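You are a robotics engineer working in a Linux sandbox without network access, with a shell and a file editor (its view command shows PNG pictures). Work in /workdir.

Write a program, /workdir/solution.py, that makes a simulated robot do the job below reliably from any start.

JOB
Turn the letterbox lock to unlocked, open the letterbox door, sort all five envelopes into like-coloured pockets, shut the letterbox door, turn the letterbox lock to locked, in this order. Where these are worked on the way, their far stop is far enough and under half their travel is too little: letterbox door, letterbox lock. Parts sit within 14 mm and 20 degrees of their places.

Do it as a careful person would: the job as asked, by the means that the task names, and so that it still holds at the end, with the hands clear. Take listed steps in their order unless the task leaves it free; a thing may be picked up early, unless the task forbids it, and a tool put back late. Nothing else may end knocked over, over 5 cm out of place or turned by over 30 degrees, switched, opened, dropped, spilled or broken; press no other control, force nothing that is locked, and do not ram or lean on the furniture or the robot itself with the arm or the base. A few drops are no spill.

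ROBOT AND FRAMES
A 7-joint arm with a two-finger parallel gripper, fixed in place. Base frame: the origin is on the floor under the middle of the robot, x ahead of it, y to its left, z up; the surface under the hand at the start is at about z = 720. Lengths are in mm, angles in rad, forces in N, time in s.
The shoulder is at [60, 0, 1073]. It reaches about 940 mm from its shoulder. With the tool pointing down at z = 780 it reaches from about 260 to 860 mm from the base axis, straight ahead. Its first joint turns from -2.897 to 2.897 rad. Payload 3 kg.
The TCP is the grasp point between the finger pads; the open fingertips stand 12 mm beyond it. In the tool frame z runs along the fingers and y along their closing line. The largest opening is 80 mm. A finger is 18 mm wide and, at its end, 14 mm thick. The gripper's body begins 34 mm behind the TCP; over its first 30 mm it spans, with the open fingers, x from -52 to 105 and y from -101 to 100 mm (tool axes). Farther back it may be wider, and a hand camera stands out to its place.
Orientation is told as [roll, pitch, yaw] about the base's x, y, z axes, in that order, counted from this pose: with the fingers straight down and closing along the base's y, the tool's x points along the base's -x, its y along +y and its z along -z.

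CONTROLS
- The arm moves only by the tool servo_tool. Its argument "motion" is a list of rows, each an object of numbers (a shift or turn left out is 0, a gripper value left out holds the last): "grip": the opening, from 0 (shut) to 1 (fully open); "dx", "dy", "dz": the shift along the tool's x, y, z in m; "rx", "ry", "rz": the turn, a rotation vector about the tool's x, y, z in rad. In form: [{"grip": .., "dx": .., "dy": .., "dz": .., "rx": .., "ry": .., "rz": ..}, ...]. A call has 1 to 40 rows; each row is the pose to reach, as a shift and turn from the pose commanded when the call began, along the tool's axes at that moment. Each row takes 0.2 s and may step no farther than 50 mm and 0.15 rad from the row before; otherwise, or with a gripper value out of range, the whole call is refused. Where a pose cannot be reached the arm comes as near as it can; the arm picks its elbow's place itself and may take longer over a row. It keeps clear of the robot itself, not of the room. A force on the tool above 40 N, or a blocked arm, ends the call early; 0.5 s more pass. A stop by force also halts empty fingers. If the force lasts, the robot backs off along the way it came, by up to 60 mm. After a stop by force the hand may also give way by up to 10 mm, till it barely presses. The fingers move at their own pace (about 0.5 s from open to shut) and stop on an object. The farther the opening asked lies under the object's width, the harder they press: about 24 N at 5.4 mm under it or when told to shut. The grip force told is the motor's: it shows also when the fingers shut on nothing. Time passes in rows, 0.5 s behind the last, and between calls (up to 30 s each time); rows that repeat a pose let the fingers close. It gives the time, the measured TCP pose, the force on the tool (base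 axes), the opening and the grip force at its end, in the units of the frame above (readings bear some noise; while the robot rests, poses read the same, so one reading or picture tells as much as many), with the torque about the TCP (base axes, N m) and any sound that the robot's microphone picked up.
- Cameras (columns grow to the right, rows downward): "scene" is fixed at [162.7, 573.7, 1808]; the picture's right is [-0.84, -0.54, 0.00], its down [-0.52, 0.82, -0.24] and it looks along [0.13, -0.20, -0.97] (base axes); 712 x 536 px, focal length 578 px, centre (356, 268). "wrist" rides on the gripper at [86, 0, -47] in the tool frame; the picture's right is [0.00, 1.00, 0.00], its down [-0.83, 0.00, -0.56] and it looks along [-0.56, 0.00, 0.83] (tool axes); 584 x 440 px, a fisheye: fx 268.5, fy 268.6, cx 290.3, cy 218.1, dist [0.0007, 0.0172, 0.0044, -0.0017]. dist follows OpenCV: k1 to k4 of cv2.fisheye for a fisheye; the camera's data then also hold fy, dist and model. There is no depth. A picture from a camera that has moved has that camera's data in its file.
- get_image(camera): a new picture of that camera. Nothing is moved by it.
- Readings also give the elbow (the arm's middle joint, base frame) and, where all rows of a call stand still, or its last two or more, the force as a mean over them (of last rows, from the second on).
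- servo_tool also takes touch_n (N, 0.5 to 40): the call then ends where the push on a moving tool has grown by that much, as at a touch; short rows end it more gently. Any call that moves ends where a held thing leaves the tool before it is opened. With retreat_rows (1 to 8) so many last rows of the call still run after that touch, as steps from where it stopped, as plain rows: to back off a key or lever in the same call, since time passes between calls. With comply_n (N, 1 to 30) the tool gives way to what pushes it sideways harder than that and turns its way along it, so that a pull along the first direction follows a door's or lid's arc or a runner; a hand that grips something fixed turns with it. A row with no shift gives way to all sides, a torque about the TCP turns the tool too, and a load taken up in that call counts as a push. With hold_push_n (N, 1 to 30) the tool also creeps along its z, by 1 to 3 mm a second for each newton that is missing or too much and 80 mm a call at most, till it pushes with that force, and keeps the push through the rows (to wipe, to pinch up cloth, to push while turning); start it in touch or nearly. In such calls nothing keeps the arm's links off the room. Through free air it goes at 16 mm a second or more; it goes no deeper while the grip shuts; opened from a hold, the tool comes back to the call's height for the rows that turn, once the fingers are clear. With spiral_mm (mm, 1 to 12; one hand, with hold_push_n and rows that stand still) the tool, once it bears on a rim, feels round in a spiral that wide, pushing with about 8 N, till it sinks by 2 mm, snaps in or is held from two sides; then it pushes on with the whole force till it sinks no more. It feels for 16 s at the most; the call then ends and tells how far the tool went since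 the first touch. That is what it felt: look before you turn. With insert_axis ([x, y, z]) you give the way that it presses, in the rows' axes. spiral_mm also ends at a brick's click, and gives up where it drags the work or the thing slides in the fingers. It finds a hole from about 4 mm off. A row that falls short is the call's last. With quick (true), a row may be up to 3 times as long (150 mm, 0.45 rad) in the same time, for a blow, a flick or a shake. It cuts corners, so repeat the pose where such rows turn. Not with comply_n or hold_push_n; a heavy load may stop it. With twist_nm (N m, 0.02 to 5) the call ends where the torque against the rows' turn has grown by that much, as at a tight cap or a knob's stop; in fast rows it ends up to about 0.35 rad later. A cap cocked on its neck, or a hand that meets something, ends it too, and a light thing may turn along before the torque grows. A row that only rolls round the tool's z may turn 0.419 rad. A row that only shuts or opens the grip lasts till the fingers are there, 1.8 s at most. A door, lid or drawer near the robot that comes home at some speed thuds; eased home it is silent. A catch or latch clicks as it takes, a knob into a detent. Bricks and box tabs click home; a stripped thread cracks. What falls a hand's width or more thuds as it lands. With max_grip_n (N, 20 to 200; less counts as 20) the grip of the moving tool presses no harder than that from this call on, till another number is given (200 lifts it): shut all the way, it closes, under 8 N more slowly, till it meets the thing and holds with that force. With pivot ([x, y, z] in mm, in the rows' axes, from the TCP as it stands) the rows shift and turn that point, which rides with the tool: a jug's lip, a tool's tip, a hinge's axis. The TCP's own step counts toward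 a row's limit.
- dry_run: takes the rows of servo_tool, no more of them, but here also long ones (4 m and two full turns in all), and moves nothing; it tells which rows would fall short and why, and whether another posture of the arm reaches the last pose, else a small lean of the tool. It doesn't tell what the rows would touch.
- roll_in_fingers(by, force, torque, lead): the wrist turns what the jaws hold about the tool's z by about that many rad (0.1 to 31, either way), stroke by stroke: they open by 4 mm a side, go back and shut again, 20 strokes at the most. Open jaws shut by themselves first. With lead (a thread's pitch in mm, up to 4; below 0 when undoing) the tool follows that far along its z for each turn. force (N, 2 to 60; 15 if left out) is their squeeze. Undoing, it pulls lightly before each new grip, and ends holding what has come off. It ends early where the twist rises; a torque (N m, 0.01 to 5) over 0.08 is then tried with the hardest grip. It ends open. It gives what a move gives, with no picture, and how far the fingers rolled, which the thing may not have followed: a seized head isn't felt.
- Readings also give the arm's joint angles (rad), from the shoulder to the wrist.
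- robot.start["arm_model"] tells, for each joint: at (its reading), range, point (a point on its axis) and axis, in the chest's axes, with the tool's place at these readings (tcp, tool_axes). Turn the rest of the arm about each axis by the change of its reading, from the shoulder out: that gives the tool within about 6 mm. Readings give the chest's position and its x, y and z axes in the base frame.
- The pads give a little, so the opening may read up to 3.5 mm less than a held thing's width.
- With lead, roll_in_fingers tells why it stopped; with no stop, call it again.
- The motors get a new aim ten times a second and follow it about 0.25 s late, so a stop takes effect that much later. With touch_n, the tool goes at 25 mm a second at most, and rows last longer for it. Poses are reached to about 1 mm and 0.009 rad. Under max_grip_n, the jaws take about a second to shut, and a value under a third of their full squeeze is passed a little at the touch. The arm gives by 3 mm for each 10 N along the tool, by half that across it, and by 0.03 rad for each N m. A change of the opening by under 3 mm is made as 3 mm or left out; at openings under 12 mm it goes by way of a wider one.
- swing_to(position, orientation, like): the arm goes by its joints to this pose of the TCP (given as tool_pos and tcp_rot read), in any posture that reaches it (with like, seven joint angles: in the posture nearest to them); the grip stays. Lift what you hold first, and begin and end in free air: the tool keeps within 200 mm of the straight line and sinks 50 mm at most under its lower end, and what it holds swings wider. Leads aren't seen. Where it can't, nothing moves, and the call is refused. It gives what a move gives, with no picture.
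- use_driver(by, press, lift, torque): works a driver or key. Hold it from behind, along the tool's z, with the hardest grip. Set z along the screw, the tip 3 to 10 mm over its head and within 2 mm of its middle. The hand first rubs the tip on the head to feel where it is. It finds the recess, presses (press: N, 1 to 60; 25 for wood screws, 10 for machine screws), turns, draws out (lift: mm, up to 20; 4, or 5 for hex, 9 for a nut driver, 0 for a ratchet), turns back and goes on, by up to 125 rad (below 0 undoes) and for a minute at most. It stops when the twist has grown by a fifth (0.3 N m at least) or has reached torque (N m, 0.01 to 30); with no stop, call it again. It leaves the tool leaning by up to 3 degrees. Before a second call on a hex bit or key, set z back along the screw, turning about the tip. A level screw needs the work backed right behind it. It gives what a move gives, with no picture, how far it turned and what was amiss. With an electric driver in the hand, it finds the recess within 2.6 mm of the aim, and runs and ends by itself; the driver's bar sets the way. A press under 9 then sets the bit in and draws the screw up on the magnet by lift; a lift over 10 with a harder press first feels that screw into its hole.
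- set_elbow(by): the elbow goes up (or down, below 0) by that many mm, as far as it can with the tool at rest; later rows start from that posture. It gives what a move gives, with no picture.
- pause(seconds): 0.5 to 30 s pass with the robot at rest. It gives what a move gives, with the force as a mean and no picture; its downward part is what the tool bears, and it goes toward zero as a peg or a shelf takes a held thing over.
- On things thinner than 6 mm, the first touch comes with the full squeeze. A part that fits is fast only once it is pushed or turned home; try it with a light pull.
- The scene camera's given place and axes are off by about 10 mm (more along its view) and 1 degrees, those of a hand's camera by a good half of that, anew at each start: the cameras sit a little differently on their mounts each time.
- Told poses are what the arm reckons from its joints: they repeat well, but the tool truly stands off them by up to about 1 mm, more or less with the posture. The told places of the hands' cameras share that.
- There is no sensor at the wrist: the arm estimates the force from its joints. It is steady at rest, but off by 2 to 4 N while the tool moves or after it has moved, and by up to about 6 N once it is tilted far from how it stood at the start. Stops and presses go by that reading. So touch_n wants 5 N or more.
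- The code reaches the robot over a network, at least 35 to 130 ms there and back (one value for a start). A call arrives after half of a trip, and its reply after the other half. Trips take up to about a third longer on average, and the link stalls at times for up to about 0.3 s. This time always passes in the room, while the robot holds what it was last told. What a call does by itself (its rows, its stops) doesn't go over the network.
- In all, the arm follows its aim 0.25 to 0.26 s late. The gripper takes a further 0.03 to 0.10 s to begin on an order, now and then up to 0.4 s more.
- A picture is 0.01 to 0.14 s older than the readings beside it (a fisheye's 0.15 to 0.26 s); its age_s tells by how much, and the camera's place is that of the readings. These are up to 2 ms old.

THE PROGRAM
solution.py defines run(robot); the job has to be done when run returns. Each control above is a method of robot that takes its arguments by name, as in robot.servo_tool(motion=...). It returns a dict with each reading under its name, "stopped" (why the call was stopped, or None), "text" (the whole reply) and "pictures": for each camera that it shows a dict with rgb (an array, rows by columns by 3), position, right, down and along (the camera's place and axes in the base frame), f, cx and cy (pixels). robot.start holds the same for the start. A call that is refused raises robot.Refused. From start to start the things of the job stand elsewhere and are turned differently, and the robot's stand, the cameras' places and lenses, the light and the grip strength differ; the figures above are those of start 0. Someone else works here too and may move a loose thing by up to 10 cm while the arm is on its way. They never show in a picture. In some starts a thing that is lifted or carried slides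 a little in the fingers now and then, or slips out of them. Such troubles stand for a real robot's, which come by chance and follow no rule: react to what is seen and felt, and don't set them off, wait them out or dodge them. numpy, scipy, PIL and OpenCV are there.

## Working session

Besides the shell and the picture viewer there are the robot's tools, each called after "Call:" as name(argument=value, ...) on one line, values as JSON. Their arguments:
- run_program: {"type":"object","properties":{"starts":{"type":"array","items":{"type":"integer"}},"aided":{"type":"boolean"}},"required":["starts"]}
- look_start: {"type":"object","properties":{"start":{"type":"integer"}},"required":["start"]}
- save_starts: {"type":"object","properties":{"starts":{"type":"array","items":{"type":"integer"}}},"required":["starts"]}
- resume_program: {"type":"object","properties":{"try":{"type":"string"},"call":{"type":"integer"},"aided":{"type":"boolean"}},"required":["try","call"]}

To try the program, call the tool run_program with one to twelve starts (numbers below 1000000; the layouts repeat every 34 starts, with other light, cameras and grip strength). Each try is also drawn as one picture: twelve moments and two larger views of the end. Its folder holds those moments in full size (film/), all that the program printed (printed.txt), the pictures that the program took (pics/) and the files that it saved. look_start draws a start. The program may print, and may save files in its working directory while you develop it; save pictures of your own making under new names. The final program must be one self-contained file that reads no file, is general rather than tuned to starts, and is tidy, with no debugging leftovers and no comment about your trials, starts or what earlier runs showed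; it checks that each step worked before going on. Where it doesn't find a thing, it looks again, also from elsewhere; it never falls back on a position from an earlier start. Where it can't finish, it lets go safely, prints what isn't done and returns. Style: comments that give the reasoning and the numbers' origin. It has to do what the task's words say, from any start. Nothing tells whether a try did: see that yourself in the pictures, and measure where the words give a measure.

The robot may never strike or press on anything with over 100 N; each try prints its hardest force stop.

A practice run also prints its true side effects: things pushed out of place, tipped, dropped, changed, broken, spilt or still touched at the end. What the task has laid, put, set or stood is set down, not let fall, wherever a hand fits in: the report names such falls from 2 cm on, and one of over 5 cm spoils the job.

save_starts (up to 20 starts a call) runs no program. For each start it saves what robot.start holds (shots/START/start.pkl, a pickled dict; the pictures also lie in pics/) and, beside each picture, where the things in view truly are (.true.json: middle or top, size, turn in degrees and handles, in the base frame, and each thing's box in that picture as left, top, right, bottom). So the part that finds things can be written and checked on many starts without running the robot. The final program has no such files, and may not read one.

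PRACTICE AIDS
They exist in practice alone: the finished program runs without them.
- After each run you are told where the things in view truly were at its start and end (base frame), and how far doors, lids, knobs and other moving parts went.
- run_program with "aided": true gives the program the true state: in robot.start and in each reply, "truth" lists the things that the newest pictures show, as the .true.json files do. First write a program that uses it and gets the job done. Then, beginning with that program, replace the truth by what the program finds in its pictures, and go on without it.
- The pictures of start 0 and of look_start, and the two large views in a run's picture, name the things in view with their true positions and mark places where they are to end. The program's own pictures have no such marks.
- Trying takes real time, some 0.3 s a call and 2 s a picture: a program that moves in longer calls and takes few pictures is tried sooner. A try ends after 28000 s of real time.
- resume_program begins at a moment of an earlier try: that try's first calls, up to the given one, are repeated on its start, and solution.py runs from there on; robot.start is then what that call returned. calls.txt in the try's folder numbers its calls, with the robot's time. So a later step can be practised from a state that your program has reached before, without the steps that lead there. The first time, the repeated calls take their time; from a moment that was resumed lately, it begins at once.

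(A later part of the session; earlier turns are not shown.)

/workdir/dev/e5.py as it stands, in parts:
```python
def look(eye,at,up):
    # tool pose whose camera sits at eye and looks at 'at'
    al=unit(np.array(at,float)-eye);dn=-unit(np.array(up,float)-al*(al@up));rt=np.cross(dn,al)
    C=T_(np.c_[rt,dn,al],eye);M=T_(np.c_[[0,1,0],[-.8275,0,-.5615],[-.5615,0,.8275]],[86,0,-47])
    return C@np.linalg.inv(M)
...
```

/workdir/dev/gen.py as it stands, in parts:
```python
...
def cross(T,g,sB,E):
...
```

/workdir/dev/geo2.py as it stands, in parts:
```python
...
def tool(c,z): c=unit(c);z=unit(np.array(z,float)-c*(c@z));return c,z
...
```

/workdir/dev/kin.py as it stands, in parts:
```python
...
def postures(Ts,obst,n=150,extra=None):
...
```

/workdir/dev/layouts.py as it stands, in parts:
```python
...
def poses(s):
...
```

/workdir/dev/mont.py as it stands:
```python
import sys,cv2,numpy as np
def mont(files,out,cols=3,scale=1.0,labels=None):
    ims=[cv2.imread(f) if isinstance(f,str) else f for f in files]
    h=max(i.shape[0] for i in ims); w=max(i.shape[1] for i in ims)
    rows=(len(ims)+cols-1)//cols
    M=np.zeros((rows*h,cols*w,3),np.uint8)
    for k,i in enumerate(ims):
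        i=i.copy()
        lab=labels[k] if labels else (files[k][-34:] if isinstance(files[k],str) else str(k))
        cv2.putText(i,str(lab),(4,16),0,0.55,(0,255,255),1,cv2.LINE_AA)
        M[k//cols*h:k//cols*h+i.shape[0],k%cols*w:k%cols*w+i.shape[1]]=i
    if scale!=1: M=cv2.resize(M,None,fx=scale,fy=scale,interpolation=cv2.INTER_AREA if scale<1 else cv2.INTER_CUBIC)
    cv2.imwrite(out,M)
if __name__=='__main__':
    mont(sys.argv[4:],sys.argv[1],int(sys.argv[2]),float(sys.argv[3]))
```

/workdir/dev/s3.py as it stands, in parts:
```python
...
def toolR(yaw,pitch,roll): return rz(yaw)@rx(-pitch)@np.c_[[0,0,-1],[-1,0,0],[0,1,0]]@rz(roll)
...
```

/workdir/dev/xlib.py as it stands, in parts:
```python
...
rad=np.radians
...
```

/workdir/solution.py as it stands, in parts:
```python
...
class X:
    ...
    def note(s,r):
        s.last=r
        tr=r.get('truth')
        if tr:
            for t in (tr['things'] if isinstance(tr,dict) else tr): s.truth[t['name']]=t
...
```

View /workdir/dev/m1.png

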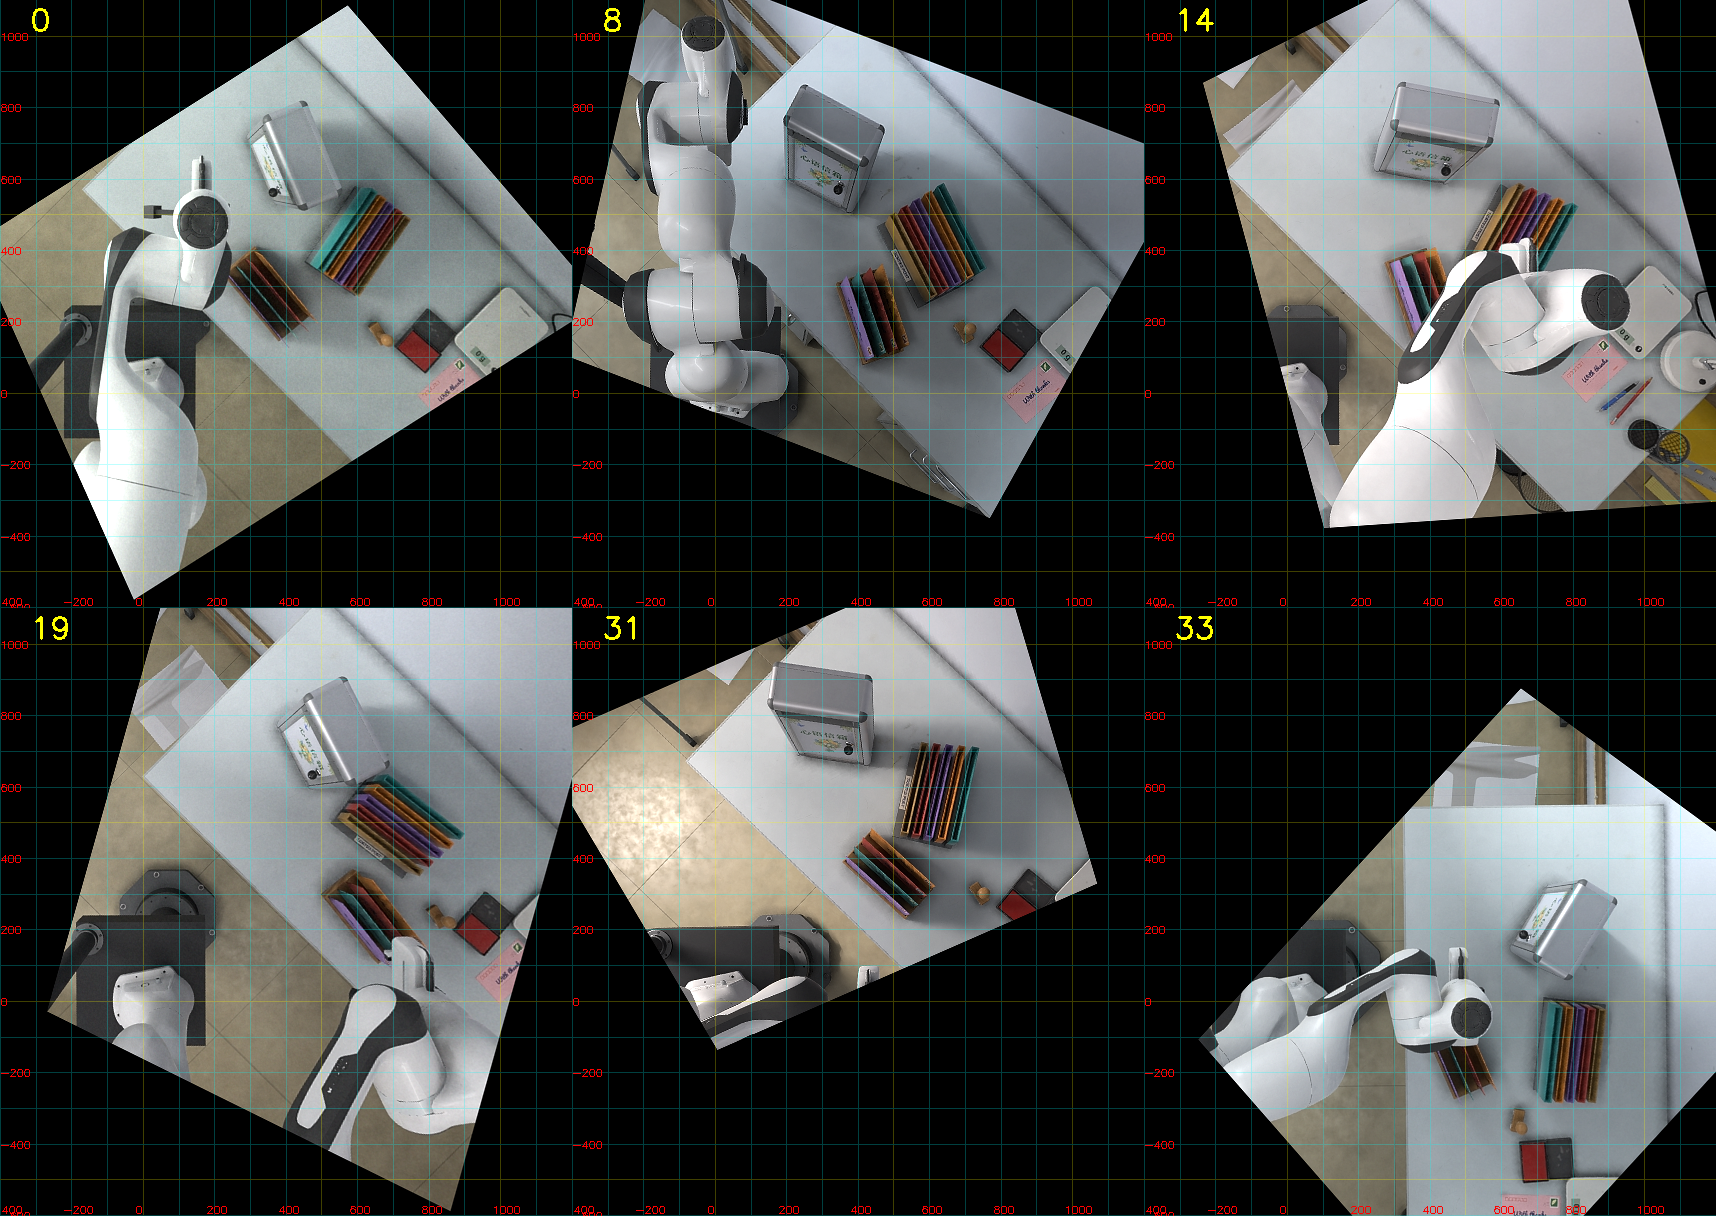

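```bash
mkdir -p /workdir/dev/src; cd /workdir/dev/src
cat > a_base.py <<'E'
"""Unlock and open the letterbox, sort five envelopes by colour, shut and lock it again.

Lengths are in mm. Angles are in degrees, but for the arm's joints (rad). A pose is a 4 x 4
matrix. Each thing has a frame of its own on the table top, in which its measures are given.
"""
import cv2
import numpy as np
from scipy.ndimage import map_coordinates
from scipy.optimize import least_squares, minimize
from scipy.spatial.transform import Rotation

TABLE = 720.0


class Trouble(Exception):
    """A step did not work out."""


# ------------------------------------------------------------------ poses

def shift(x=0.0, y=0.0, z=0.0):
    T = np.eye(4)
    T[:3, 3] = x, y, z
    return T


def turn(axis, angle, through=(0, 0, 0)):
    """A turn about the line along 'x', 'y' or 'z' that goes through the given point."""
    T = np.eye(4)
    T[:3, :3] = Rotation.from_euler(axis, angle, degrees=True).as_matrix()
    T[:3, 3] = through - T[:3, :3] @ through
    return T


def twist(v):
    """The pose for a shift v[:3] and a rotation vector v[3:6] in degrees."""
    T = shift(*v[:3])
    T[:3, :3] = Rotation.from_rotvec(v[3:6], degrees=True).as_matrix()
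    return T


def on_table(x, y, yaw):
    return shift(x, y, TABLE) @ turn('z', yaw)


def yaw_of(T):
    return np.degrees(np.arctan2(T[1, 0], T[0, 0]))


def inv(T):
    return np.linalg.inv(T)


def carry(T, points):
    return np.asarray(points, float) @ T[:3, :3].T + T[:3, 3]


def apart(A, B):
    """Distance and angle between two poses."""
    angle = Rotation.from_matrix(A[:3, :3].T @ B[:3, :3]).magnitude()
    return np.linalg.norm(A[:3, 3] - B[:3, 3]), np.degrees(angle)


def between(A, B, t):
    spin = Rotation.from_matrix(A[:3, :3].T @ B[:3, :3]).as_rotvec(degrees=True)
    T = A @ twist([0, 0, 0, *(spin * t)])
    T[:3, 3] += (B[:3, 3] - A[:3, 3]) * t
    return T


def subdivide(poses, step, angle):
    """The poses after the first, with as many between them as keep each step this small."""
    out = []
    for A, B in zip(poses, poses[1:]):
        d, a = apart(A, B)
        n = max(1, int(np.ceil(max(d / step, a / angle))))
        out += [between(A, B, (i + 1) / n) for i in range(n)]
    return out


def hand(position, yaw, pitch, roll):
    """A tool pose. With all angles 0 the fingers point along +y with the camera below them;
    yaw turns them to the left, pitch lowers them, and roll turns about them."""
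    level = turn('x', -90) @ turn('z', 90)
    return shift(*position) @ turn('z', yaw) @ turn('x', -pitch) @ level @ turn('z', roll)


def drawn_back(T, by):
    return T @ shift(z=-by)


def raised(T, by):
    return shift(z=by) @ T


E
cat > b_plan.py <<'E'
# ------------------------------------------------------------------ arm model and planning

# Link lengths and twists (a, d, sign of alpha) that reproduce robot.start['arm_model'], with the
# signs and zeros of its joint readings.
LINKS = ((0, 333, 0), (0, 0, -1), (0, 316, 1), (82.5, 0, 1), (-82.5, 384, -1), (0, 0, 1), (88, 0, 1))
JOINT_SIGN = np.array([1, 1, 1, -1, 1, -1, 1.0])
JOINT_ZERO = np.array([0, 0, 0, 0, 0, np.pi, np.pi / 4])
LOWER = np.array([-2.862, -1.727, -2.862, 0.105, -2.862, -0.575, -3.647])
UPPER = np.array([2.862, 1.727, 2.862, 3.036, 2.862, 3.124, 2.076])
ARM_FOOT = shift(60, 0, 740)
FLANGE_TO_TCP = shift(z=207) @ turn('z', 135)
HAND = 8

# Balls that cover the robot's outline as the scene camera shows it: link, x, y, z, radius.
BALLS = np.array(
    [(0, 0, 0, 60, 95), (0, -70, 0, 50, 80), (1, 0, -80, 0, 60), (1, 0, -30, 0, 60),
     (1, 0, 0, -120, 60), (1, 0, 0, -170, 60), (2, 0, 0, 30, 60), (2, 0, 0, 80, 60),
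     (2, 0, -120, 0, 60), (2, 0, -170, 0, 60), (3, 0, 0, -60, 55), (3, 0, 0, -100, 60),
     (3, 80, 60, 0, 55), (3, 80, 20, 0, 55), (4, 0, 0, 20, 55), (4, 0, 0, 60, 55),
     (4, -80, 95, 0, 60), (4, -80, 60, 0, 55), (5, 0, 55, 0, 55), (5, 0, 80, 0, 50),
     (5, 0, 0, -220, 60), (5, 0, 45, -175, 50), (5, 0, 75, -135, 38), (5, 0, 88, -95, 36),
     (5, 0, 92, -55, 38), (6, 0, 0, 0, 52), (6, 45, 10, 0, 50), (6, 88, 35, 0, 50),
     (6, 88, -15, 0, 48), (7, 0, 0, 70, 46), (7, 25, 45, 82, 25), (7, 45, 25, 82, 25),
     (7, 42, 62, 85, 22), (7, 62, 42, 85, 22)]
    + [(HAND, 0, y, -53, 21) for y in np.linspace(-84, 84, 9)]           # gripper body, front
    + [(HAND, 0, y, -88, 30) for y in np.linspace(-74, 74, 7)]           # gripper body, rear
    + [(HAND, x, y, z, 13) for x, z in ((93, -54), (103, -68), (86, -68)) for y in (-5, 5)]
    + [(HAND, 58, 0, -86, 14), (HAND, -36, 0, -60, 22)]                  # camera arm, side box
    + [(HAND, 0, y, z, r) for y in (-22, 22) for z, r in ((0, 14), (-22, 18))])   # fingers

POLE = (-170, 180)    # where the scene camera's pole stands on the robot's own pedestal
ROOM = 960            # the wall and the desk's lamp are a metre or more from the base
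CEILING = 1600        # the scene camera hangs above this


def link_frames(q):
    """For each posture (row of q) the frames of the foot, the seven links and the tool."""
    angle = np.atleast_2d(q) * JOINT_SIGN + JOINT_ZERO
    c, s = np.cos(angle), np.sin(angle)
    F = np.empty((len(angle), 9, 4, 4))
    F[:, 0] = ARM_FOOT
    A = np.zeros((len(angle), 4, 4))
    A[:, 3, 3] = 1
    for i, (a, d, sin_a) in enumerate(LINKS):
        cos_a = 1 - abs(sin_a)
        A[:, 0, 0], A[:, 0, 1], A[:, 0, 3] = c[:, i], -s[:, i], a
        A[:, 1, 0], A[:, 1, 1], A[:, 1, 2:] = s[:, i] * cos_a, c[:, i] * cos_a, (-sin_a, -sin_a * d)
        A[:, 2, 0], A[:, 2, 1], A[:, 2, 2:] = s[:, i] * sin_a, c[:, i] * sin_a, (cos_a, cos_a * d)
        F[:, i + 1] = F[:, i] @ A
    F[:, HAND] = F[:, 7] @ FLANGE_TO_TCP
    return F


def jacobian(F):
    """With 300 mm weighed like one radian."""
    axes = F[:, 1:8, :3, 2] * JOINT_SIGN[:, None]
    levers = F[:, HAND:, :3, 3] - F[:, 1:8, :3, 3]
    return np.concatenate([np.cross(axes, levers) / 300, axes], 2).transpose(0, 2, 1)


def solve_joints(T, q, rounds, margin):
    """Moves each posture to the pose T by the least joint motion, as the robot's own servo does.
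    Gives the postures that got there and their indices."""
    for i in range(rounds + 1):
        F = link_frames(q)
        spin = Rotation.from_matrix(T[:3, :3] @ F[:, HAND, :3, :3].transpose(0, 2, 1)).as_rotvec()
        error = np.c_[(T[:3, 3] - F[:, HAND, :3, 3]) / 300, spin]
        size = np.linalg.norm(error, axis=1)
        if i == rounds or size.max() < 1e-3:
            break
        J = jacobian(F)
        Jt = J.transpose(0, 2, 1)
        damping = (1e-4 + 0.03 * size[:, None, None] ** 2) * np.eye(6)
        dq = (Jt @ np.linalg.solve(J @ Jt + damping, error[..., None]))[..., 0]
        dq *= 0.5 / np.maximum(np.abs(dq).max(1, keepdims=True), 0.5)
        q = np.clip(q + dq, LOWER + margin, UPPER - margin)
    good = np.flatnonzero(size < 4e-3)
    return q[good], good


def block(frame, low, high, worked=False):
    """An obstacle. The hand may come near one that it works on; the arm may not."""
    low, high = np.array(low, float), np.array(high, float)
    return frame @ shift(*(low + high) / 2), (high - low) / 2, worked


def clearance(q, obstacles, load=()):
    """For each posture, the least gap to the obstacles, the room and the robot itself.
    The load is points in the tool's frame that outline what the hand holds."""
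    balls = np.vstack([BALLS] + [(HAND, *point, 4) for point in load])
    link, radius = balls[:, 0].astype(int), balls[:, 4]
    F = link_frames(q)[:, link]
    P = np.einsum('nsij,sj->nsi', F[..., :3, :3], balls[:, 1:4]) + F[..., :3, 3]
    moving = link >= 3
    gaps = [(np.minimum.reduce([ROOM - np.hypot(P[..., 0], P[..., 1]), CEILING - P[..., 2],
                                np.linalg.norm(P[..., :2] - POLE, axis=2) - 35]) - radius)[:, moving]]
    for frame, half, worked in obstacles:
        part = moving & (link < HAND) if worked else moving
        d = np.abs((P[:, part] - frame[:3, 3]) @ frame[:3, :3]) - half
        gaps.append(np.linalg.norm(np.maximum(d, 0), axis=2) + np.minimum(d.max(2), 0) - radius[part])
    forearm = (link == 4) | (link == 5) & (balls[:, 3] < 0)
    for a, b, spare in ((link <= 2, link >= 5, -15), (forearm, link == HAND, 10)):
        d = np.linalg.norm(P[:, a, None] - P[:, None, b], axis=3) - radius[a, None] - radius[b]
        gaps.append(d.min(2) + spare)
    return np.min([g.min(1) for g in gaps], 0)


def best_posture(path, obstacles, now, load=()):
    """The posture at the path's first pose from which the servo runs the whole path best: clear
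    of everything, off the joint limits and off singular postures. Gives its merit (below 0: not
    to be used) and the posture."""
    rng = np.random.default_rng(0)
    heading = np.arctan2(path[0][1, 3], path[0][0, 3] - ARM_FOOT[0, 3])
    upright = np.array([heading, 0.3, 0, 1.9, 0, 0.9, -0.8])
    seeds = np.vstack([now, upright + rng.normal(0, 1, (40, 7)) * [.2, .2, .2, .2, .2, .2, 1.5],
                       upright + rng.normal(0, 1, (240, 7)) * [.8, .4, 1.1, .4, 1.8, .6, 1.7]])
    q, _ = solve_joints(path[0], np.clip(seeds, LOWER, UPPER), 35, 0.15)
    q = q[np.unique((q / 0.1).round(), axis=0, return_index=True)[1]]
    runs = q[:, None]
    for T in subdivide(path, 30, 6):
        if not len(runs):
            break
        q, good = solve_joints(T, runs[:, -1], 8, 0.04)
        smooth = np.abs(q - runs[good, -1]).max(1) < 0.4
        runs = np.concatenate([runs[good], q[:, None]], 1)[smooth]
    if not len(runs):
        return -np.inf, None
    each = runs.reshape(-1, 7)
    gap = clearance(each, obstacles, load).reshape(len(runs), -1).min(1)
    margin = np.minimum(runs - LOWER, UPPER - runs).min((1, 2))
    agility = np.linalg.svd(jacobian(link_frames(each)), compute_uv=False)[:, -1]
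    agility = agility.reshape(len(runs), -1).min(1)
    merit = (2 * np.sqrt(np.clip(gap / 40, 0, 1)) + 1.5 * np.sqrt(np.minimum(margin / 0.4, 1))
             + np.minimum(agility / 0.2, 1) + np.where(gap < 2, gap - 10, 0)
             - 0.06 * np.linalg.norm(runs[:, 0] - now, axis=1)
             - 0.06 * np.linalg.norm(runs[:, 0] - upright, axis=1))
    return merit.max(), runs[merit.argmax(), 0]


def find_route(a, b, obstacles, load=()):
    """Postures to go through, on straight lines in joint space, to get from a to b."""
    at_ends = clearance(np.array([a, b]), obstacles, load)

    def free(u, v):
        q = np.linspace(u, v, int(np.abs(v - u).max() / 0.04) + 2)
        # 35 mm is wanted; near an end that has less, it is enough to be gaining on that.
        wanted = np.minimum.reduce([np.full(len(q), 35.0)] + [
            gap - 3 + 40 * np.abs(q - end).max(1) for end, gap in zip((a, b), at_ends)])
        return (clearance(q, obstacles, load) >= wanted).all()

    if free(a, b):
        return [b]
    # Grow one tree from each end through roomy postures, nearest first, till the two meet.
    rng = np.random.default_rng(0)
    from_a, from_b = [[a]], [[b]]
    for spread in (0.2, 0.4, 0.6, 0.9, 1.3):
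        vias = a + (b - a) * rng.uniform(0, 1, (120, 1)) + rng.normal(0, spread, (120, 7))
        vias = np.clip(vias, LOWER + 0.15, UPPER - 0.15)
        vias = vias[clearance(vias, obstacles, load) > 55]
        detour = np.linalg.norm(vias - a, axis=1) + np.linalg.norm(vias - b, axis=1)
        for via in vias[np.argsort(detour)][:40]:
            ways = []
            for tree in (from_a, from_b):
                near = sorted(tree, key=lambda way: np.linalg.norm(way[-1] - via) + 0.5 * len(way))
                ways.append(next((way for way in near[:3] if free(way[-1], via)), None))
                if ways[-1]:
                    tree.append(ways[-1] + [via])
            if all(ways):
                return ways[0][1:] + [via] + ways[1][::-1]
    raise Trouble('no free way for the arm')


E
cat > c_arm.py <<'E'
# ------------------------------------------------------------------ driving the arm

TOOL_AT_REST = np.diag([-1.0, 1, -1])    # the tool's axes when tcp_rot reads zero


class Arm:
    def __init__(self, robot):
        self.robot = robot
        self.reply = robot.start
        self.aim = self.pose    # the pose last commanded: servo rows count from there
        self.load = ()          # outline of what the fingers hold, in the tool's frame

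    @property
    def pose(self):
        T = shift(*self.reply['tool_pos'])
        T[:3, :3] = Rotation.from_euler('xyz', self.reply['tcp_rot']).as_matrix() @ TOOL_AT_REST
        return T

    @property
    def joints(self):
        return np.array(self.reply['joint angles'])

    @property
    def opening(self):
        return self.reply['opening']

    def move(self, poses, step=25, **options):
        """Runs straight from pose to pose at step mm a row. Gives True if a touch that was asked
        for with touch_n ended the move; any other stop or shortfall is trouble."""
        todo = subdivide([self.aim] + list(poses), step, min(7.5, 0.5 * step + 0.5))
        while todo:
            batch, todo = todo[:40], todo[40:]
            rows = []
            for T in batch:
                D = inv(self.aim) @ T
                values = [*D[:3, 3] / 1000, *Rotation.from_matrix(D[:3, :3]).as_rotvec()]
                rows.append(dict(zip(('dx', 'dy', 'dz', 'rx', 'ry', 'rz'), map(float, values))))
            self.reply = self.robot.servo_tool(motion=rows, **options)
            distance, angle = apart(batch[-1], self.pose)
            if self.reply['stopped'] or distance > 6 or angle > 3:
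                self.aim = self.pose
                if self.reply['stopped'] and 'touch_n' in options:
                    return True
                raise Trouble('the arm stopped short: %s' % (self.reply['stopped'] or 'out of reach'))
            self.aim = batch[-1]
        return False

    def grip(self, opening):
        self.reply = self.robot.servo_tool(motion=[{'grip': opening / 80}] * 4)

    def travel(self, goal, obstacles):
        """Goes to a posture. swing_to picks its own way, so it is given short hops."""
        for _ in range(4):
            last = self.joints
            hops = []
            for via in find_route(last, goal, obstacles, self.load):
                hops += list(np.linspace(last, via, int(np.abs(via - last).max() / 0.6) + 2)[1:])
                last = via
            if all(self.swing(q) for q in hops):
                return
        raise Trouble('the arm does not take the posture asked for')

    def swing(self, q):
        T = link_frames(q)[0, HAND]
        angles = Rotation.from_matrix(T[:3, :3] @ TOOL_AT_REST).as_euler('xyz')
        try:
            self.reply = self.robot.swing_to(position=T[:3, 3].tolist(), orientation=angles.tolist(),
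                                             like=q.tolist())
        except self.robot.Refused:
            return False
        if self.reply['stopped']:
            self.aim = self.pose
            raise Trouble('the arm stopped short: %s' % self.reply['stopped'])
        self.aim = T if apart(T, self.pose)[0] < 4 else self.pose
        return np.abs(q - self.joints).max() < 0.3

    def choose(self, paths, obstacles, loads=None):
        """Of paths that would all do, given in the order of liking, the index of the one to take
        and the posture to start it in."""
        best = (0, None, None)
        for i, path in enumerate(paths):
            merit, q = best_posture(path, obstacles, self.joints, loads[i] if loads else self.load)
            if merit - 0.05 * i > best[0]:
                best = (merit - 0.05 * i, i, q)
        if best[1] is None:
            raise Trouble('the arm cannot get there')
        return best[1:]


E
cd ..; python - <<'E'
exec(open('src/a_base.py').read())
import numpy as np
Ra=hand((0,0,0),-26,38,-98)[:3,:3]
exec(open('s3.py').read().split("if __name__")[0])
print(Ra-toolR(*rad(np.array([-26,38,-98.]))))
E
python mont.py m1.png 3 1 ../runs/007_start32/x_00_wrist.png ../runs/007_start32/x_02_wrist.png ../runs/007_start32/x_04_wrist.png ../runs/008_start32/x_10_wrist.png ../runs/008_start32/x_12_wrist.png ../runs/016_start32/x_00_wrist.png
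```

```text
[[ 0.  0.  0.]
 [ 0.  0.  0.]
 [ 0. -0.  0.]]
```

View /workdir/dev/m1.png

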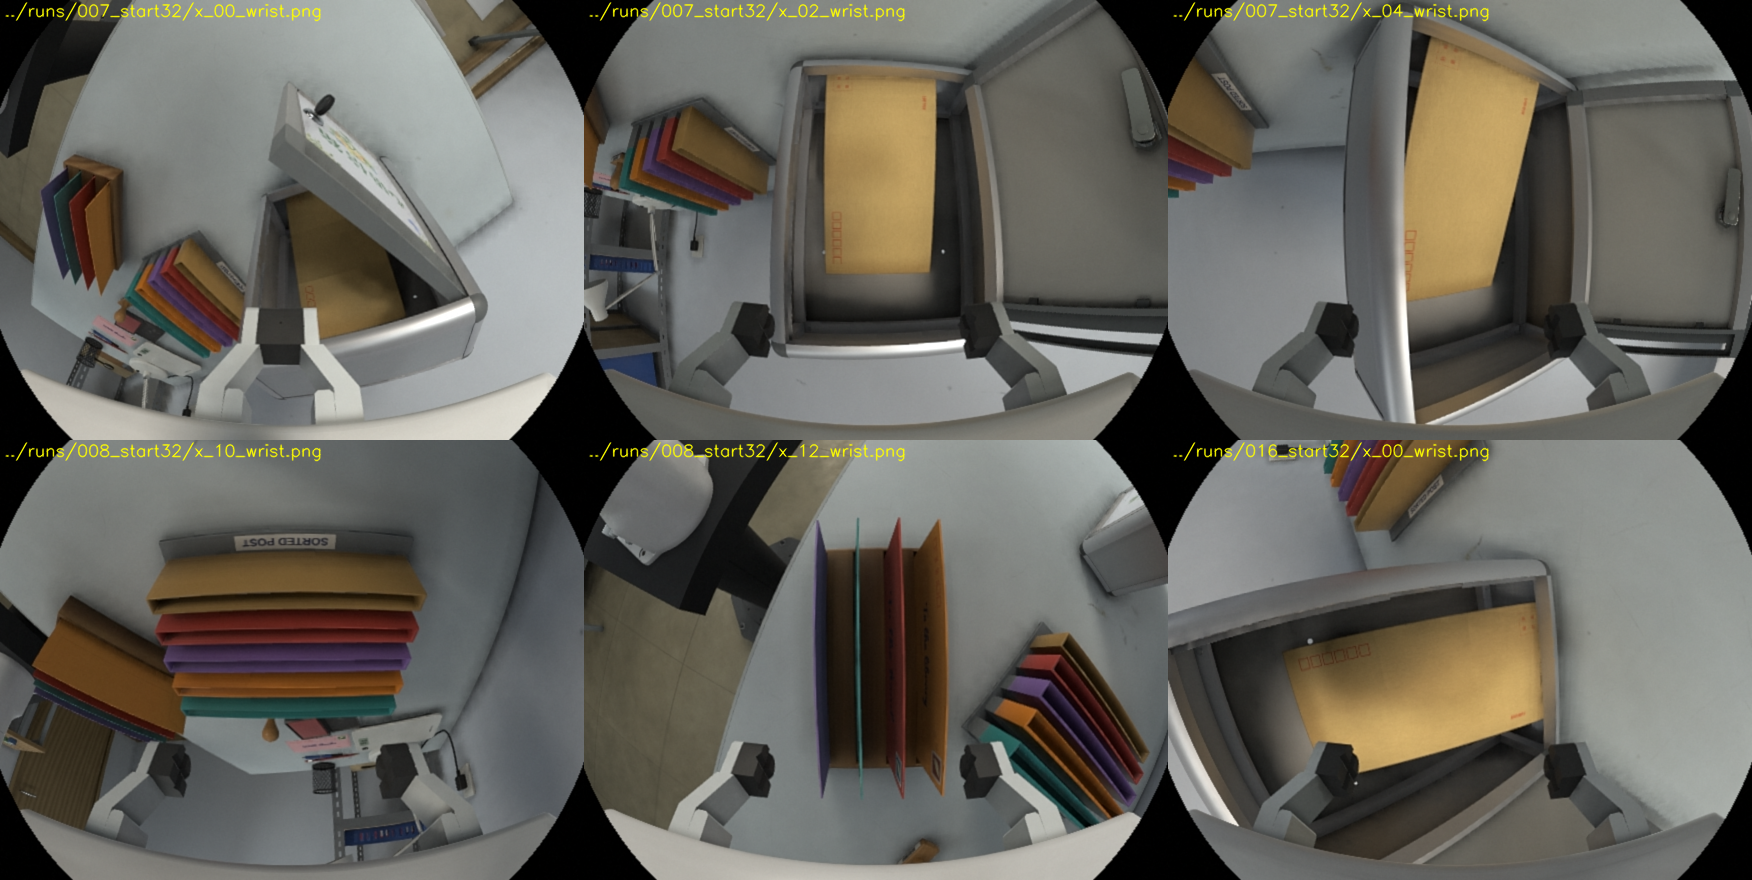

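```bash
cd /workdir/dev/src
cat > d_things.py <<'E'
# ------------------------------------------------------------------ the things, as measured

# Letterbox: x to the right, y inward, z up from the middle of its foot.
HINGE = (-86.0, -44.7, 0.0)
DOOR_STOP = 112.0
KEY = (59.0, -62.5, 143.0)     # middle of the key's bow, a disc of 23 x 6 that lies level when locked
KEY_PLAY = 12.0                # the lock follows the key this much later

# Rack: x along the pockets, y from the lowest pocket to the highest.
POCKET_Y = -54.0 + 32 * np.arange(5)
POCKET_RIM = 72.0 + 10 * np.arange(5)
POCKET_DEPTH = 66.0

# Stand: x along the envelopes, y the way they lean.
SLOT_Y = -48.0 + 32 * np.arange(4)
CARD = (220.0, 110.0)          # the envelopes in the stand
CARD_TOP, CARD_LEAN = 116.0, 5.0
LETTER = (120.0, 230.0)        # the envelope in the letterbox


def door_frame(angle):
    """Takes a point of the shut door to where it is with the door this far open."""
    return turn('z', -angle, HINGE)


def letter_frame(corner, slew, lean):
    """The letter by its top right corner: x along its top edge, y up its length, z out of its
    front. Slew brings its right edge forward, lean its top."""
    return shift(*corner) @ turn('z', -slew) @ turn('x', 90 + lean)


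def outline(x0, x1, y0, y1, step=25):
    corners = np.array([(x0, y0, 0), (x1, y0, 0), (x1, y1, 0), (x0, y1, 0)], float)
    return np.vstack([np.linspace(a, b, int(np.linalg.norm(b - a) / step) + 1, endpoint=False)
                      for a, b in zip(corners, np.roll(corners, -1, 0))])


E
cat > f_job.py <<'E'
# ------------------------------------------------------------------ the job

GRIP_DEPTH = 8.0

SLIDE = [((73.3, -17.3, 99.0), -26, 38, -98), ((48.1, -15.8, 99.4), -22, 42, -85),
         ((31.8, -15.6, 102.0), -16, 47, -75), ((18.6, -16.0, 107.1), -8, 51, -66)]
HOOK = [((21.9, -9.3, 99.4), -2, 52, -63), ((14.7, -9.9, 99.7), 4, 52, -60)]
PULL = [((13.5, -33.0, 104.1), 6, 43, -59), ((13.1, -55.3, 103.4), 10, 36, -57),
        ((2.7, -63.9, 103.9), 16, 36, -49), ((-8.4, -73.1, 104.5), 23, 36, -40),
        ((-10.6, -82.9, 104.0), 28, 36, -34), ((-8.5, -89.5, 101.3), 32, 36, -33)]
UNHOOK = [((14.6, -116.6, 121.0), 34, 36, -33), ((46.3, -163.5, 162.2), 34, 36, -33)]
PINCH = shift(-11, -11, 0) @ turn('z', 62) @ turn('y', -90)
WITHDRAW = [((14, -11, 2), 30, 44), ((26, -22, 4), 26, 37), ((34, -36, 8), 20, 32),
            ((40, -55, 12), 12, 30), ((40, -80, 12), 6, 30), ((40, -110, 30), 6, 32),
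            ((40, -130, 130), 6, 32)]


class Job:
    def __init__(self, robot):
        self.arm = Arm(robot)
        self.eyes = Eyes(robot, self.arm)
        self.box = self.rack = self.stand = None
        self.door = 0.0
        self.in_stand = {}
        self.filled = set()

    def obstacles(self, worked=''):
        box, door = self.box, self.box @ door_frame(self.door)
        out = [block(shift(), (-2000, -2000, 0), (2000, 2000, TABLE)),
               block(box, (-108, -50, 0), (108, 50, 292), 'box' in worked),
               block(self.rack, (-128, -86, 0), (128, 86, 10), 'rack' in worked),
               block(self.stand, (-118, -58, 0), (118, 58, 36), 'stand' in worked)]
        if 'door' not in worked:
            out += [block(door, (-92, -50, 14), (92, -39, 278), 'box' in worked),
                    block(door, (-92, -50, 245), (92, -24, 278), 'box' in worked),
                    block(door, (47, -74, 100), (71, -20, 155), 'box' in worked)]
        for i, (y, rim) in enumerate(zip(POCKET_Y, POCKET_RIM)):
            out.append(block(self.rack, (-124, y - 10, 0), (124, y + 10, rim), 'rack' in worked))
            if i in self.filled:
                out.append(block(self.rack, (-115, y - 8, 0), (115, y + 17, rim + 50), 'rack' in worked))
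        for i in self.in_stand:
            out.append(block(self.stand, (-111, SLOT_Y[i] - 4, 0), (111, SLOT_Y[i] + 8, CARD_TOP),
                             'stand' in worked))
        return out

    def enter(self, paths, worked=''):
        """Goes to the start of the best of these paths and gives its index."""
        i, q = self.arm.choose(paths, self.obstacles(worked))
        self.arm.travel(q, self.obstacles())
        return i

    # -------------------------------------------------------------- key and door

    def key_grip(self, slant, angle):
        stand_off = 69 + 0.8 * max(0, slant - 51)
        return turn('y', angle, KEY) @ hand((KEY[0], -stand_off, KEY[2]), -slant, 0, -90)

    def turn_key(self, start, end, pull):
        def strokes(slant):
            turning = [self.key_grip(slant, a) for a in np.linspace(start, end, 18)]
            if pull:
                turning += [self.key_grip(slant, a) for a in np.linspace(end, 90, 3)]
            pulling = [door_frame(a) @ turning[-1] for a in np.linspace(0, pull, 8)]
            return [drawn_back(turning[0], 70)], turning, pulling, [drawn_back(pulling[-1], 45)]

        slants = (45, 38, 51, 32, 56)
        self.arm.grip(80)
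        i = self.enter([[self.box @ T for part in strokes(s) for T in part] for s in slants], 'box')
        print('slant', slants[i])
        _, turning, pulling, leaving = strokes(slants[i])
        self.look('key')
        self.arm.grip(24)
        self.arm.move([self.box @ turning[0]], 8)
        self.arm.grip(0)
        self.note('gripped')
        self.arm.move([self.box @ T for T in turning], 6)
        self.note('turned')
        if pull:
            self.arm.move([self.box @ T for T in pulling], 5)
        self.arm.grip(24)
        self.arm.move([self.box @ T for T in leaving], 8)
        self.door = pull
        self.look('keyleft')

    def push_door(self, target):
        opening = target > self.door
        side, lead = (-15, -9) if opening else (-59, 9)

        def strokes(flip):
            T = shift(70, side, 268) @ turn('z', 90 + flip) @ turn('x', 180)
            arc = [door_frame(a) @ T for a in np.linspace(self.door + lead, target, 24)]
            off = door_frame(target + lead / 2) @ T
            return [self.box @ T for T in [raised(arc[0], 90)] + arc + [off, raised(off, 90)]]

        self.arm.grip(0)
        path = strokes((0, 180)[self.enter([strokes(0), strokes(180)], 'box door')])
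        self.arm.move(path[1:2], 12)
        self.arm.move(path[2:-4], 8)
        self.arm.move(path[-4:-1], 3)
        self.arm.move(path[-1:], 20)
        self.door = target
        self.look('pushed')

    def view_door(self):
        self.arm.grip(80)
        for n, (position, yaw, pitch, roll) in enumerate((
                ((0, -170, 250), 0, 55, 0), ((90, -150, 240), 35, 52, 0), ((-90, -150, 240), -35, 52, 0),
                ((20, -170, 250), -20, 45, -75), ((-20, -170, 250), 20, 45, 75), ((0, -200, 270), 0, 38, 180))):
            try:
                self.enter([[self.box @ hand(position, yaw, pitch, roll)]])
            except Trouble as e:
                print('view', n, e)
                continue
            self.look('door%d' % n)

    # -------------------------------------------------------------- envelopes from the stand

    def seated(self, pocket, height, lean):
        """The middle of an envelope's top edge when it stands on the floor of a pocket."""
        floor = POCKET_RIM[pocket] - POCKET_DEPTH
        return self.rack @ shift(0, POCKET_Y[pocket], floor) @ turn('x', -lean) @ shift(z=height)

    def sort_card(self, slot, pocket):
        arm = self.arm

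        def grip(edge, flip, along):
            return edge @ turn('z', flip) @ shift(along, 0, -GRIP_DEPTH) @ turn('x', 180)

        def load(along):
            return carry(inv(grip(shift(), 0, along)) @ turn('x', 90), outline(-110, 110, -110, -10))

        def taking(flip, along):
            T = grip(self.in_stand[slot], flip, along)
            return [drawn_back(T, 140), T, drawn_back(T, 165)]

        def placing(flip, along):
            T = grip(self.seated(pocket, CARD[1], 0), flip, along)
            return [raised(T, 165), T, raised(T, 130)]

        best = (0, None, None)
        for along in (0, 50, -50, 90, -90):
            merits = [[best_posture(way(flip, along), self.obstacles(worked), arm.joints)[0]
                       for flip in (0, 180)] for way, worked in ((taking, 'stand'), (placing, 'rack'))]
            merit = min(map(max, merits)) - abs(along) / 200
            if merit > best[0]:
                best = (merit, along)
            if merit > 3.4:
                break
        along = best[1]
        print('along', best)
        arm.grip(14)
        flip = 180 * self.enter([taking(0, along), taking(180, along)], 'stand')
        self.look('stand%d' % slot)
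        path = taking(flip, along)
        arm.move([drawn_back(path[1], 30)], 20)
        if arm.move(path[1:2], 5, touch_n=8):
            print('TOUCH at pick')
        arm.grip(0)
        self.note('gripped')
        arm.move([drawn_back(path[1], 40)], 8)
        arm.move(path[2:], 20)
        del self.in_stand[slot]
        arm.load = load(along)
        self.look('lifted%d' % slot)
        flip = 180 * self.enter([placing(0, along), placing(180, along)], 'rack')
        self.look('rack%d' % pocket)
        T = placing(flip, along)[1]
        arm.move([raised(T, 85)], 20)
        self.look('rim%d' % pocket)
        T = placing(flip, along)[1]
        touched = arm.move([raised(T, -2)], 5, touch_n=7)
        print('touched', touched, (arm.pose[:3, 3] - T[:3, 3]).round(1), arm.reply['wrist_force'])
        T = shift(*arm.aim[:3, 3] - T[:3, 3]) @ grip(self.seated(pocket, CARD[1], 4), flip, along)
        arm.move([T], 4)
        arm.grip(12)
        arm.load = ()
        arm.move([raised(T, 30)], 8)
        arm.move([raised(T, 140)], 25)
        self.filled.add(pocket)
        self.look('placed%d' % pocket)

    # -------------------------------------------------------------- the letter

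    def tip_letter(self):
        arm = self.arm
        slide, hook, pull, unhook = ([hand(*row) for row in rows] for rows in (SLIDE, HOOK, PULL, UNHOOK))
        way_in = [shift(-8) @ drawn_back(slide[0], 130), shift(-6) @ drawn_back(slide[0], 16),
                  drawn_back(slide[0], 12)]
        arm.grip(80)
        self.enter([[self.box @ hand((10, -170, 240), 0, 50, 0)]])
        self.look('open')
        self.enter([[self.box @ T for T in way_in + slide + hook + pull + unhook]], 'box')
        self.look('prehook')
        for part, step in ((way_in[:2], 10), (way_in[2:] + slide[:1], 4), (slide[1:], 4), (hook, 4), (pull, 8),
                           (unhook[:1], 5), (unhook[1:], 10)):
            arm.move([self.box @ T for T in part], step)
            self.note('hook')
        self.look('tipped')

    def take_letter(self):
        arm = self.arm

        def strokes():
            corner, slew, lean = self.letter
            at = letter_frame(corner, slew, lean + 30) @ shift(z=-2) @ PINCH
            out = [shift(*at[:3, 3] + by) @ letter_frame((0, 0, 0), s, l) @ shift(11, 11, 0) @ PINCH
                   for by, s, l in WITHDRAW]
            way_in = [shift(5, -15) @ drawn_back(at, 80), drawn_back(at, 35), at]
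            return [self.box @ T for T in way_in], [self.box @ T for T in out]

        arm.grip(80)
        self.enter([sum(strokes(), [])], 'box')
        self.look('prepinch')
        way_in, out = strokes()
        arm.grip(40)
        arm.move(way_in[:2], 10)
        arm.move(way_in[2:], 4)
        arm.grip(14)
        arm.grip(0)
        self.note('pinched')
        arm.move(out[:5], 6)
        arm.move(out[5:], 15)
        arm.load = carry(inv(PINCH), outline(-120, 0, -230, 0))
        self.look('taken')

    def place_letter(self, pocket):
        arm = self.arm

        def strokes(flip, tilt):
            # the letter's frame with its right edge up and its foot toward +x
            edge = self.seated(pocket, LETTER[0], 0) @ turn('z', flip)
            far = (115, 0, -LETTER[0])
            def pose(t): return edge @ turn('y', t, far) @ shift(-115) @ turn('x', 90) @ turn('z', 90) @ PINCH
            T = pose(tilt)
            return [raised(T, 170), raised(T, 90), T, raised(drawn_back(T, 30), 10), raised(drawn_back(T, 30), 120)]

        options = [(flip, tilt) for tilt in (0, 5, 10, 15) for flip in (0, 180)]
        for o in options: print(o, best_posture(strokes(*o), self.obstacles('rack'), arm.joints, arm.load)[0])
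        option = options[self.enter([strokes(*o) for o in options], 'rack')]
        print('option', option)
        self.look('lrack')
        arm.move(strokes(*option)[1:2], 15)
        self.look('lrim')
        path = strokes(*option)
        arm.move(path[2:3], 5, touch_n=7)
        self.look('lin')
        arm.grip(12)
        arm.load = ()
        arm.move(path[3:4], 6)
        arm.move(path[4:], 20)
        self.filled.add(pocket)
        self.look('lplaced')

    def run(self):
        arm = self.arm
        arm.move([raised(arm.pose, max(0, 1150 - arm.pose[2, 3]))])
        self.look('survey', True)
        self.view_door()
        self.turn_key(0, 90 + KEY_PLAY - 1, 35)
        self.push_door(DOOR_STOP + 1)
        self.door = DOOR_STOP
        for slot, pocket in ((1, 4), (3, 3), (0, 2), (2, 1)):
            self.sort_card(slot, pocket)
        self.tip_letter()
        self.take_letter()
        self.place_letter(0)
        self.push_door(-0.5)
        self.door = 0
        self.turn_key(90, 1 - KEY_PLAY, 0)


E
cat > z_aided.py <<'E'
import pickle
class Eyes:
    def __init__(s, robot, arm): s.robot=robot; s.arm=arm; s.truth={}; s.n=0
def _upd(s, r):
    tr=r.get('truth')
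    if tr:
        for t in (tr['things'] if isinstance(tr,dict) else tr): s.eyes.truth[t['name']]=t
def _note(s, tag):
    _upd(s,s.arm.reply);t=s.eyes.truth;b=t.get('letterbox',{});o=''
    if 'brown envelope' in t and s.box is not None:
        e=t['brown envelope'];o=f"{carry(inv(s.box),e['centre']).round(1)} y{e['yaw']-yaw_of(s.box):.0f} t{e['tilt']} {e['foot_top_z']}"
    print(tag,'t',s.arm.reply['time_s'],'op',s.arm.opening,s.arm.reply['grasp_force'],'box',b.get('centre'),b.get('yaw'),b.get('tilt'),'door',t.get('letterbox door',{}).get('now'),'lock',t.get('letterbox lock',{}).get('now'),'env',o,s.arm.reply.get('sound',''),flush=True)
def _look(s, tag, scene=False):
    e=s.eyes;ps={}
    for cam in (('scene','wrist') if scene else ('wrist',)):
        r=e.robot.get_image(camera=cam);ps[cam]=dict(r['pictures'][cam]);_upd(s,r)
    if tag=='survey': _upd(s,e.robot.start)
    t=e.truth
    for cam,p in ps.items():
        p.update(T=s.arm.pose,q=s.arm.joints,opening=s.arm.opening,truth=dict(t));im=p.pop('rgb');n=f'v{e.n:02d}_{tag}_{cam}'
        cv2.imwrite(n+'.png',im[...,::-1]);pickle.dump(p,open(n+'.pkl','wb'))
    e.n+=1
    if 'letterbox' in t: b=t['letterbox'];s.box=on_table(*b['centre'][:2],b['yaw'])
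    else:
        d=t['letterbox door'];pv=np.array(d['pivot'][:2]);h=np.array(d['handles'][0][:2]);a=np.degrees(np.arctan2(*(h-pv)[::-1])-np.arctan2(-62.6+44.7,145))
        s.box=on_table(*pv,a)@shift(86,44.7)
    b=t['sorting rack'];s.rack=on_table(*b['centre'][:2],b['yaw'])
    names=('purple','teal','red','orange')
    if s.stand is None:
        E=np.array([t[c+' envelope']['centre'][:2] for c in names]);s.stand=on_table(*E.mean(0),t['red envelope']['yaw'])@shift(0,-2);s.in_stand=dict.fromkeys(range(4))
    if 'letter stand' in t: b=t['letter stand'];s.stand=on_table(*b['centre'][:2],b['yaw'])
    for i in s.in_stand:
        b=t[names[i]+' envelope'];s.in_stand[i]=shift(*b['centre'])@turn('z',b['yaw'])@turn('x',-5)@shift(z=55)
    if 'brown envelope' in t:
        b=t['brown envelope'];c=carry(inv(s.box),b['centre']);lean=b['tilt']-90
        ph=(yaw_of(s.box)+90-b['yaw']+180)%360-180
        s.letter=(c+carry(letter_frame((0,0,0),32,lean),(60,115,0)),32,lean)
    s.note(tag)
Job.note=_note;Job.look=_look
def run(robot):
    j=Job(robot)
    if len(j.arm.reply.get('truth') or [])==0: print('no truth')
    try: j.run()
    except Trouble as e:
        import traceback;traceback.print_exc(file=__import__('sys').stdout)
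E
cat > ../build.sh <<'E'
#!/bin/bash
cd /workdir/dev/src; cat "$@" > /workdir/solution.py
E
chmod +x ../build.sh; ../build.sh a_base.py b_plan.py c_arm.py d_things.py f_job.py z_aided.py; cd ..; python - <<'E'
exec(open('/workdir/solution.py').read())
np.set_printoptions(precision=2,suppress=True)
at=letter_frame((0.2,-91.3,222),32,48.3)@shift(z=-2)@PINCH
print(at);print(hand((-4.4,-77.9,216.4),3,36,-67))
edge=shift(z=126);T=edge@shift(-115)@turn('x',90)@turn('z',90);print(carry(T,[(0,0,0),(-120,0,0),(0,-230,0)]));print(T@PINCH)
E
```

```text
[[ -0.35  -0.93  -0.05  -4.07]
 [ -0.56   0.17   0.81 -77.38]
 [ -0.75   0.31  -0.59 216.18]
 [  0.     0.     0.     1.  ]]
[[  0.93  -0.36  -0.04  -4.4 ]
 [ -0.18  -0.56   0.81 -77.9 ]
 [ -0.32  -0.74  -0.59 216.4 ]
 [  0.     0.     0.     1.  ]]
[[-115.    0.  126.]
 [-115.   -0.    6.]
 [ 115.   -0.  126.]]
[[  -0.     -0.47    0.88 -104.  ]
 [  -1.     -0.     -0.     -0.  ]
 [   0.     -0.88   -0.47  115.  ]
 [   0.      0.      0.      1.  ]]
```

```bash
cd /workdir/dev; sed -i "s/^PINCH = .*/PINCH = shift(-11, -11, 0) @ turn('z', 62) @ turn('y', -90) @ turn('z', -90)/" src/f_job.py; ./build.sh a_base.py b_plan.py c_arm.py d_things.py f_job.py z_aided.py
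```

```text
(no output)
```

Call:
run_program(starts=[0], aided=true)

```text
start 0: the program ran to its end; ended at 243 s after 169 calls; force stops 0; side effects: none; picture: runs/021_start0/film.png
truly, at the start (base frame, mm): letterbox door middle [343.0, 609.0, 858.0], turned to 0.0 degrees (shut 0.0, open 112.0); sorting rack middle [605.0, 412.0, 776.0], turned 56.0 degrees; red envelope middle [371.0, 281.0, 781.0], turned -50.0 degrees; purple envelope middle [322.0, 240.0, 781.0], turned -50.0 degrees; orange envelope middle [396.0, 302.0, 781.0], turned -50.0 degrees; teal envelope middle [347.0, 261.0, 781.0], turned -50.0 degrees; black key middle [358.0, 552.0, 863.0], turned 23.0 degrees; letterbox middle [384.0, 627.0, 866.0], turned -67.0 degrees; letter stand middle [356.0, 269.0, 738.0], turned -50.0 degrees
truly, at the end (base frame, mm): letterbox lock middle [165.0, 670.0, 855.0], turned to 86.8 degrees (shut 0.0, open 90.0); letterbox door middle [224.0, 681.0, 858.0], turned to 108.5 degrees (shut 0.0, open 112.0); sorting rack middle [605.0, 412.0, 776.0], turned 56.0 degrees; brown envelope middle [394.0, 623.0, 832.0], turned -157.0 degrees; red envelope middle [619.0, 402.0, 797.0], turned -124.0 degrees; purple envelope middle [593.0, 420.0, 807.0], turned -124.0 degrees; orange envelope middle [567.0, 439.0, 817.0], turned 56.0 degrees; teal envelope middle [540.0, 456.0, 826.0], turned -124.0 degrees; letterbox middle [384.0, 627.0, 866.0], turned -67.0 degrees; letter stand middle [356.0, 269.0, 738.0], turned -50.0 degrees
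truly, parts that move: letterbox door turns from 0 (shut) to 112 (open) degrees: 0 at the start, 0 to 108.5 on the way, 108.5 at the end; letterbox lock turns from 0 (shut) to 90 (open) degrees: 0 at the start, 0 to 86.8 on the way, 86.8 at the end
 627.0, 866.0] -67.0 0 door 108.5 lock 86.8 env [  7.6   7.6 112. ] y-90 t70 [724.0, 940.0] 
gripped t 180.3 op 1.6 24.1 box [384.0, 627.0, 866.0] -67.0 0 door 108.5 lock 86.8 env [  7.6   7.6 112. ] y-90 t70 [724.0, 940.0] 
lifted0 t 183.8 op 1.6 24.1 box [384.0, 627.0, 866.0] -67.0 0 door 108.5 lock 86.8 env [  7.6   7.6 112. ] y-90 t70 [724.0, 940.0] 
rack2 t 187.4 op 1.6 23.8 box [384.0, 627.0, 866.0] -67.0 0 door 108.5 lock 86.8 env [  7.6   7.6 112. ] y-90 t70 [724.0, 940.0] 
rim2 t 188.9 op 1.6 24.4 box [384.0, 627.0, 866.0] -67.0 0 door 108.5 lock 86.8 env [  7.6   7.6 112. ] y-90 t70 [724.0, 940.0] 
touched True [ 0.6 -0.2  6.3] [-0.6, 1.6, 1.2]
placed2 t 198.8 op 11.6 0.1 box [384.0, 627.0, 866.0] -67.0 0 door 108.5 lock 86.8 env [  7.6   7.6 112. ] y-90 t70 [724.0, 940.0] 
along (np.float64(3.5288628444779198), 0)
stand2 t 204.9 op 14.6 0.0 box [384.0, 627.0, 866.0] -67.0 0 door 108.5 lock 86.8 env [  7.6   7.6 112. ] y-90 t70 [724.0, 940.0] 
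gripped t 210.1 op 1.6 24.0 box [384.0, 627.0, 866.0] -67.0 0 door 108.5 lock 86.8 env [  7.6   7.6 112. ] y-90 t70 [724.0, 940.0] 
lifted2 t 213.6 op 1.6 23.8 box [384.0, 627.0, 866.0] -67.0 0 door 108.5 lock 86.8 env [  7.6   7.6 112. ] y-90 t70 [724.0, 940.0] 
rack1 t 218.9 op 1.6 24.3 box [384.0, 627.0, 866.0] -67.0 0 door 108.5 lock 86.8 env [  7.6   7.6 112. ] y-90 t70 [724.0, 940.0] 
rim1 t 220.4 op 1.6 24.0 box [384.0, 627.0, 866.0] -67.0 0 door 108.5 lock 86.8 env [  7.6   7.6 112. ] y-90 t70 [724.0, 940.0] 
touched True [ 0.7 -0.1  5.7] [1.1, -1.6, 1.6]
placed1 t 230.3 op 11.6 0.0 box [384.0, 627.0, 866.0] -67.0 0 door 108.5 lock 86.8 env [  7.6   7.6 112. ] y-90 t70 [724.0, 940.0] 
open t 242.9 op 79.6 0.0 box [384.0, 627.0, 866.0] -67.0 0 door 108.5 lock 86.8 env [  7.6   7.6 112. ] y-90 t70 [724.0, 940.0] 
Traceback (most recent call last):
  File "solution.py", line 707, in run
    try: j.run()
         ~~~~~^^
  File "solution.py", line 657, in run
    self.tip_letter()
    ~~~~~~~~~~~~~~~^^
  File "solution.py", line 585, in tip_letter
    self.enter([[self.box @ T for T in way_in + slide + hook + pull + unhook]], 'box')
    ~~~~~~~~~~^^^^^^^^^^^^^^^^^^^^^^^^^^^^^^^^^^^^^^^^^^^^^^^^^^^^^^^^^^^^^^^^^^^^^^^^
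  File "solution.py", line 441, in enter
    i, q = self.arm.choose(paths, self.obstacles(worked))
           ~~~~~~~~~~~~~~~^^^^^^^^^^^^^^^^^^^^^^^^^^^^^^^
  File "solution.py", line 353, in choose
    raise Trouble('the arm cannot get there')
<run_path>.Trouble: the arm cannot get there
```

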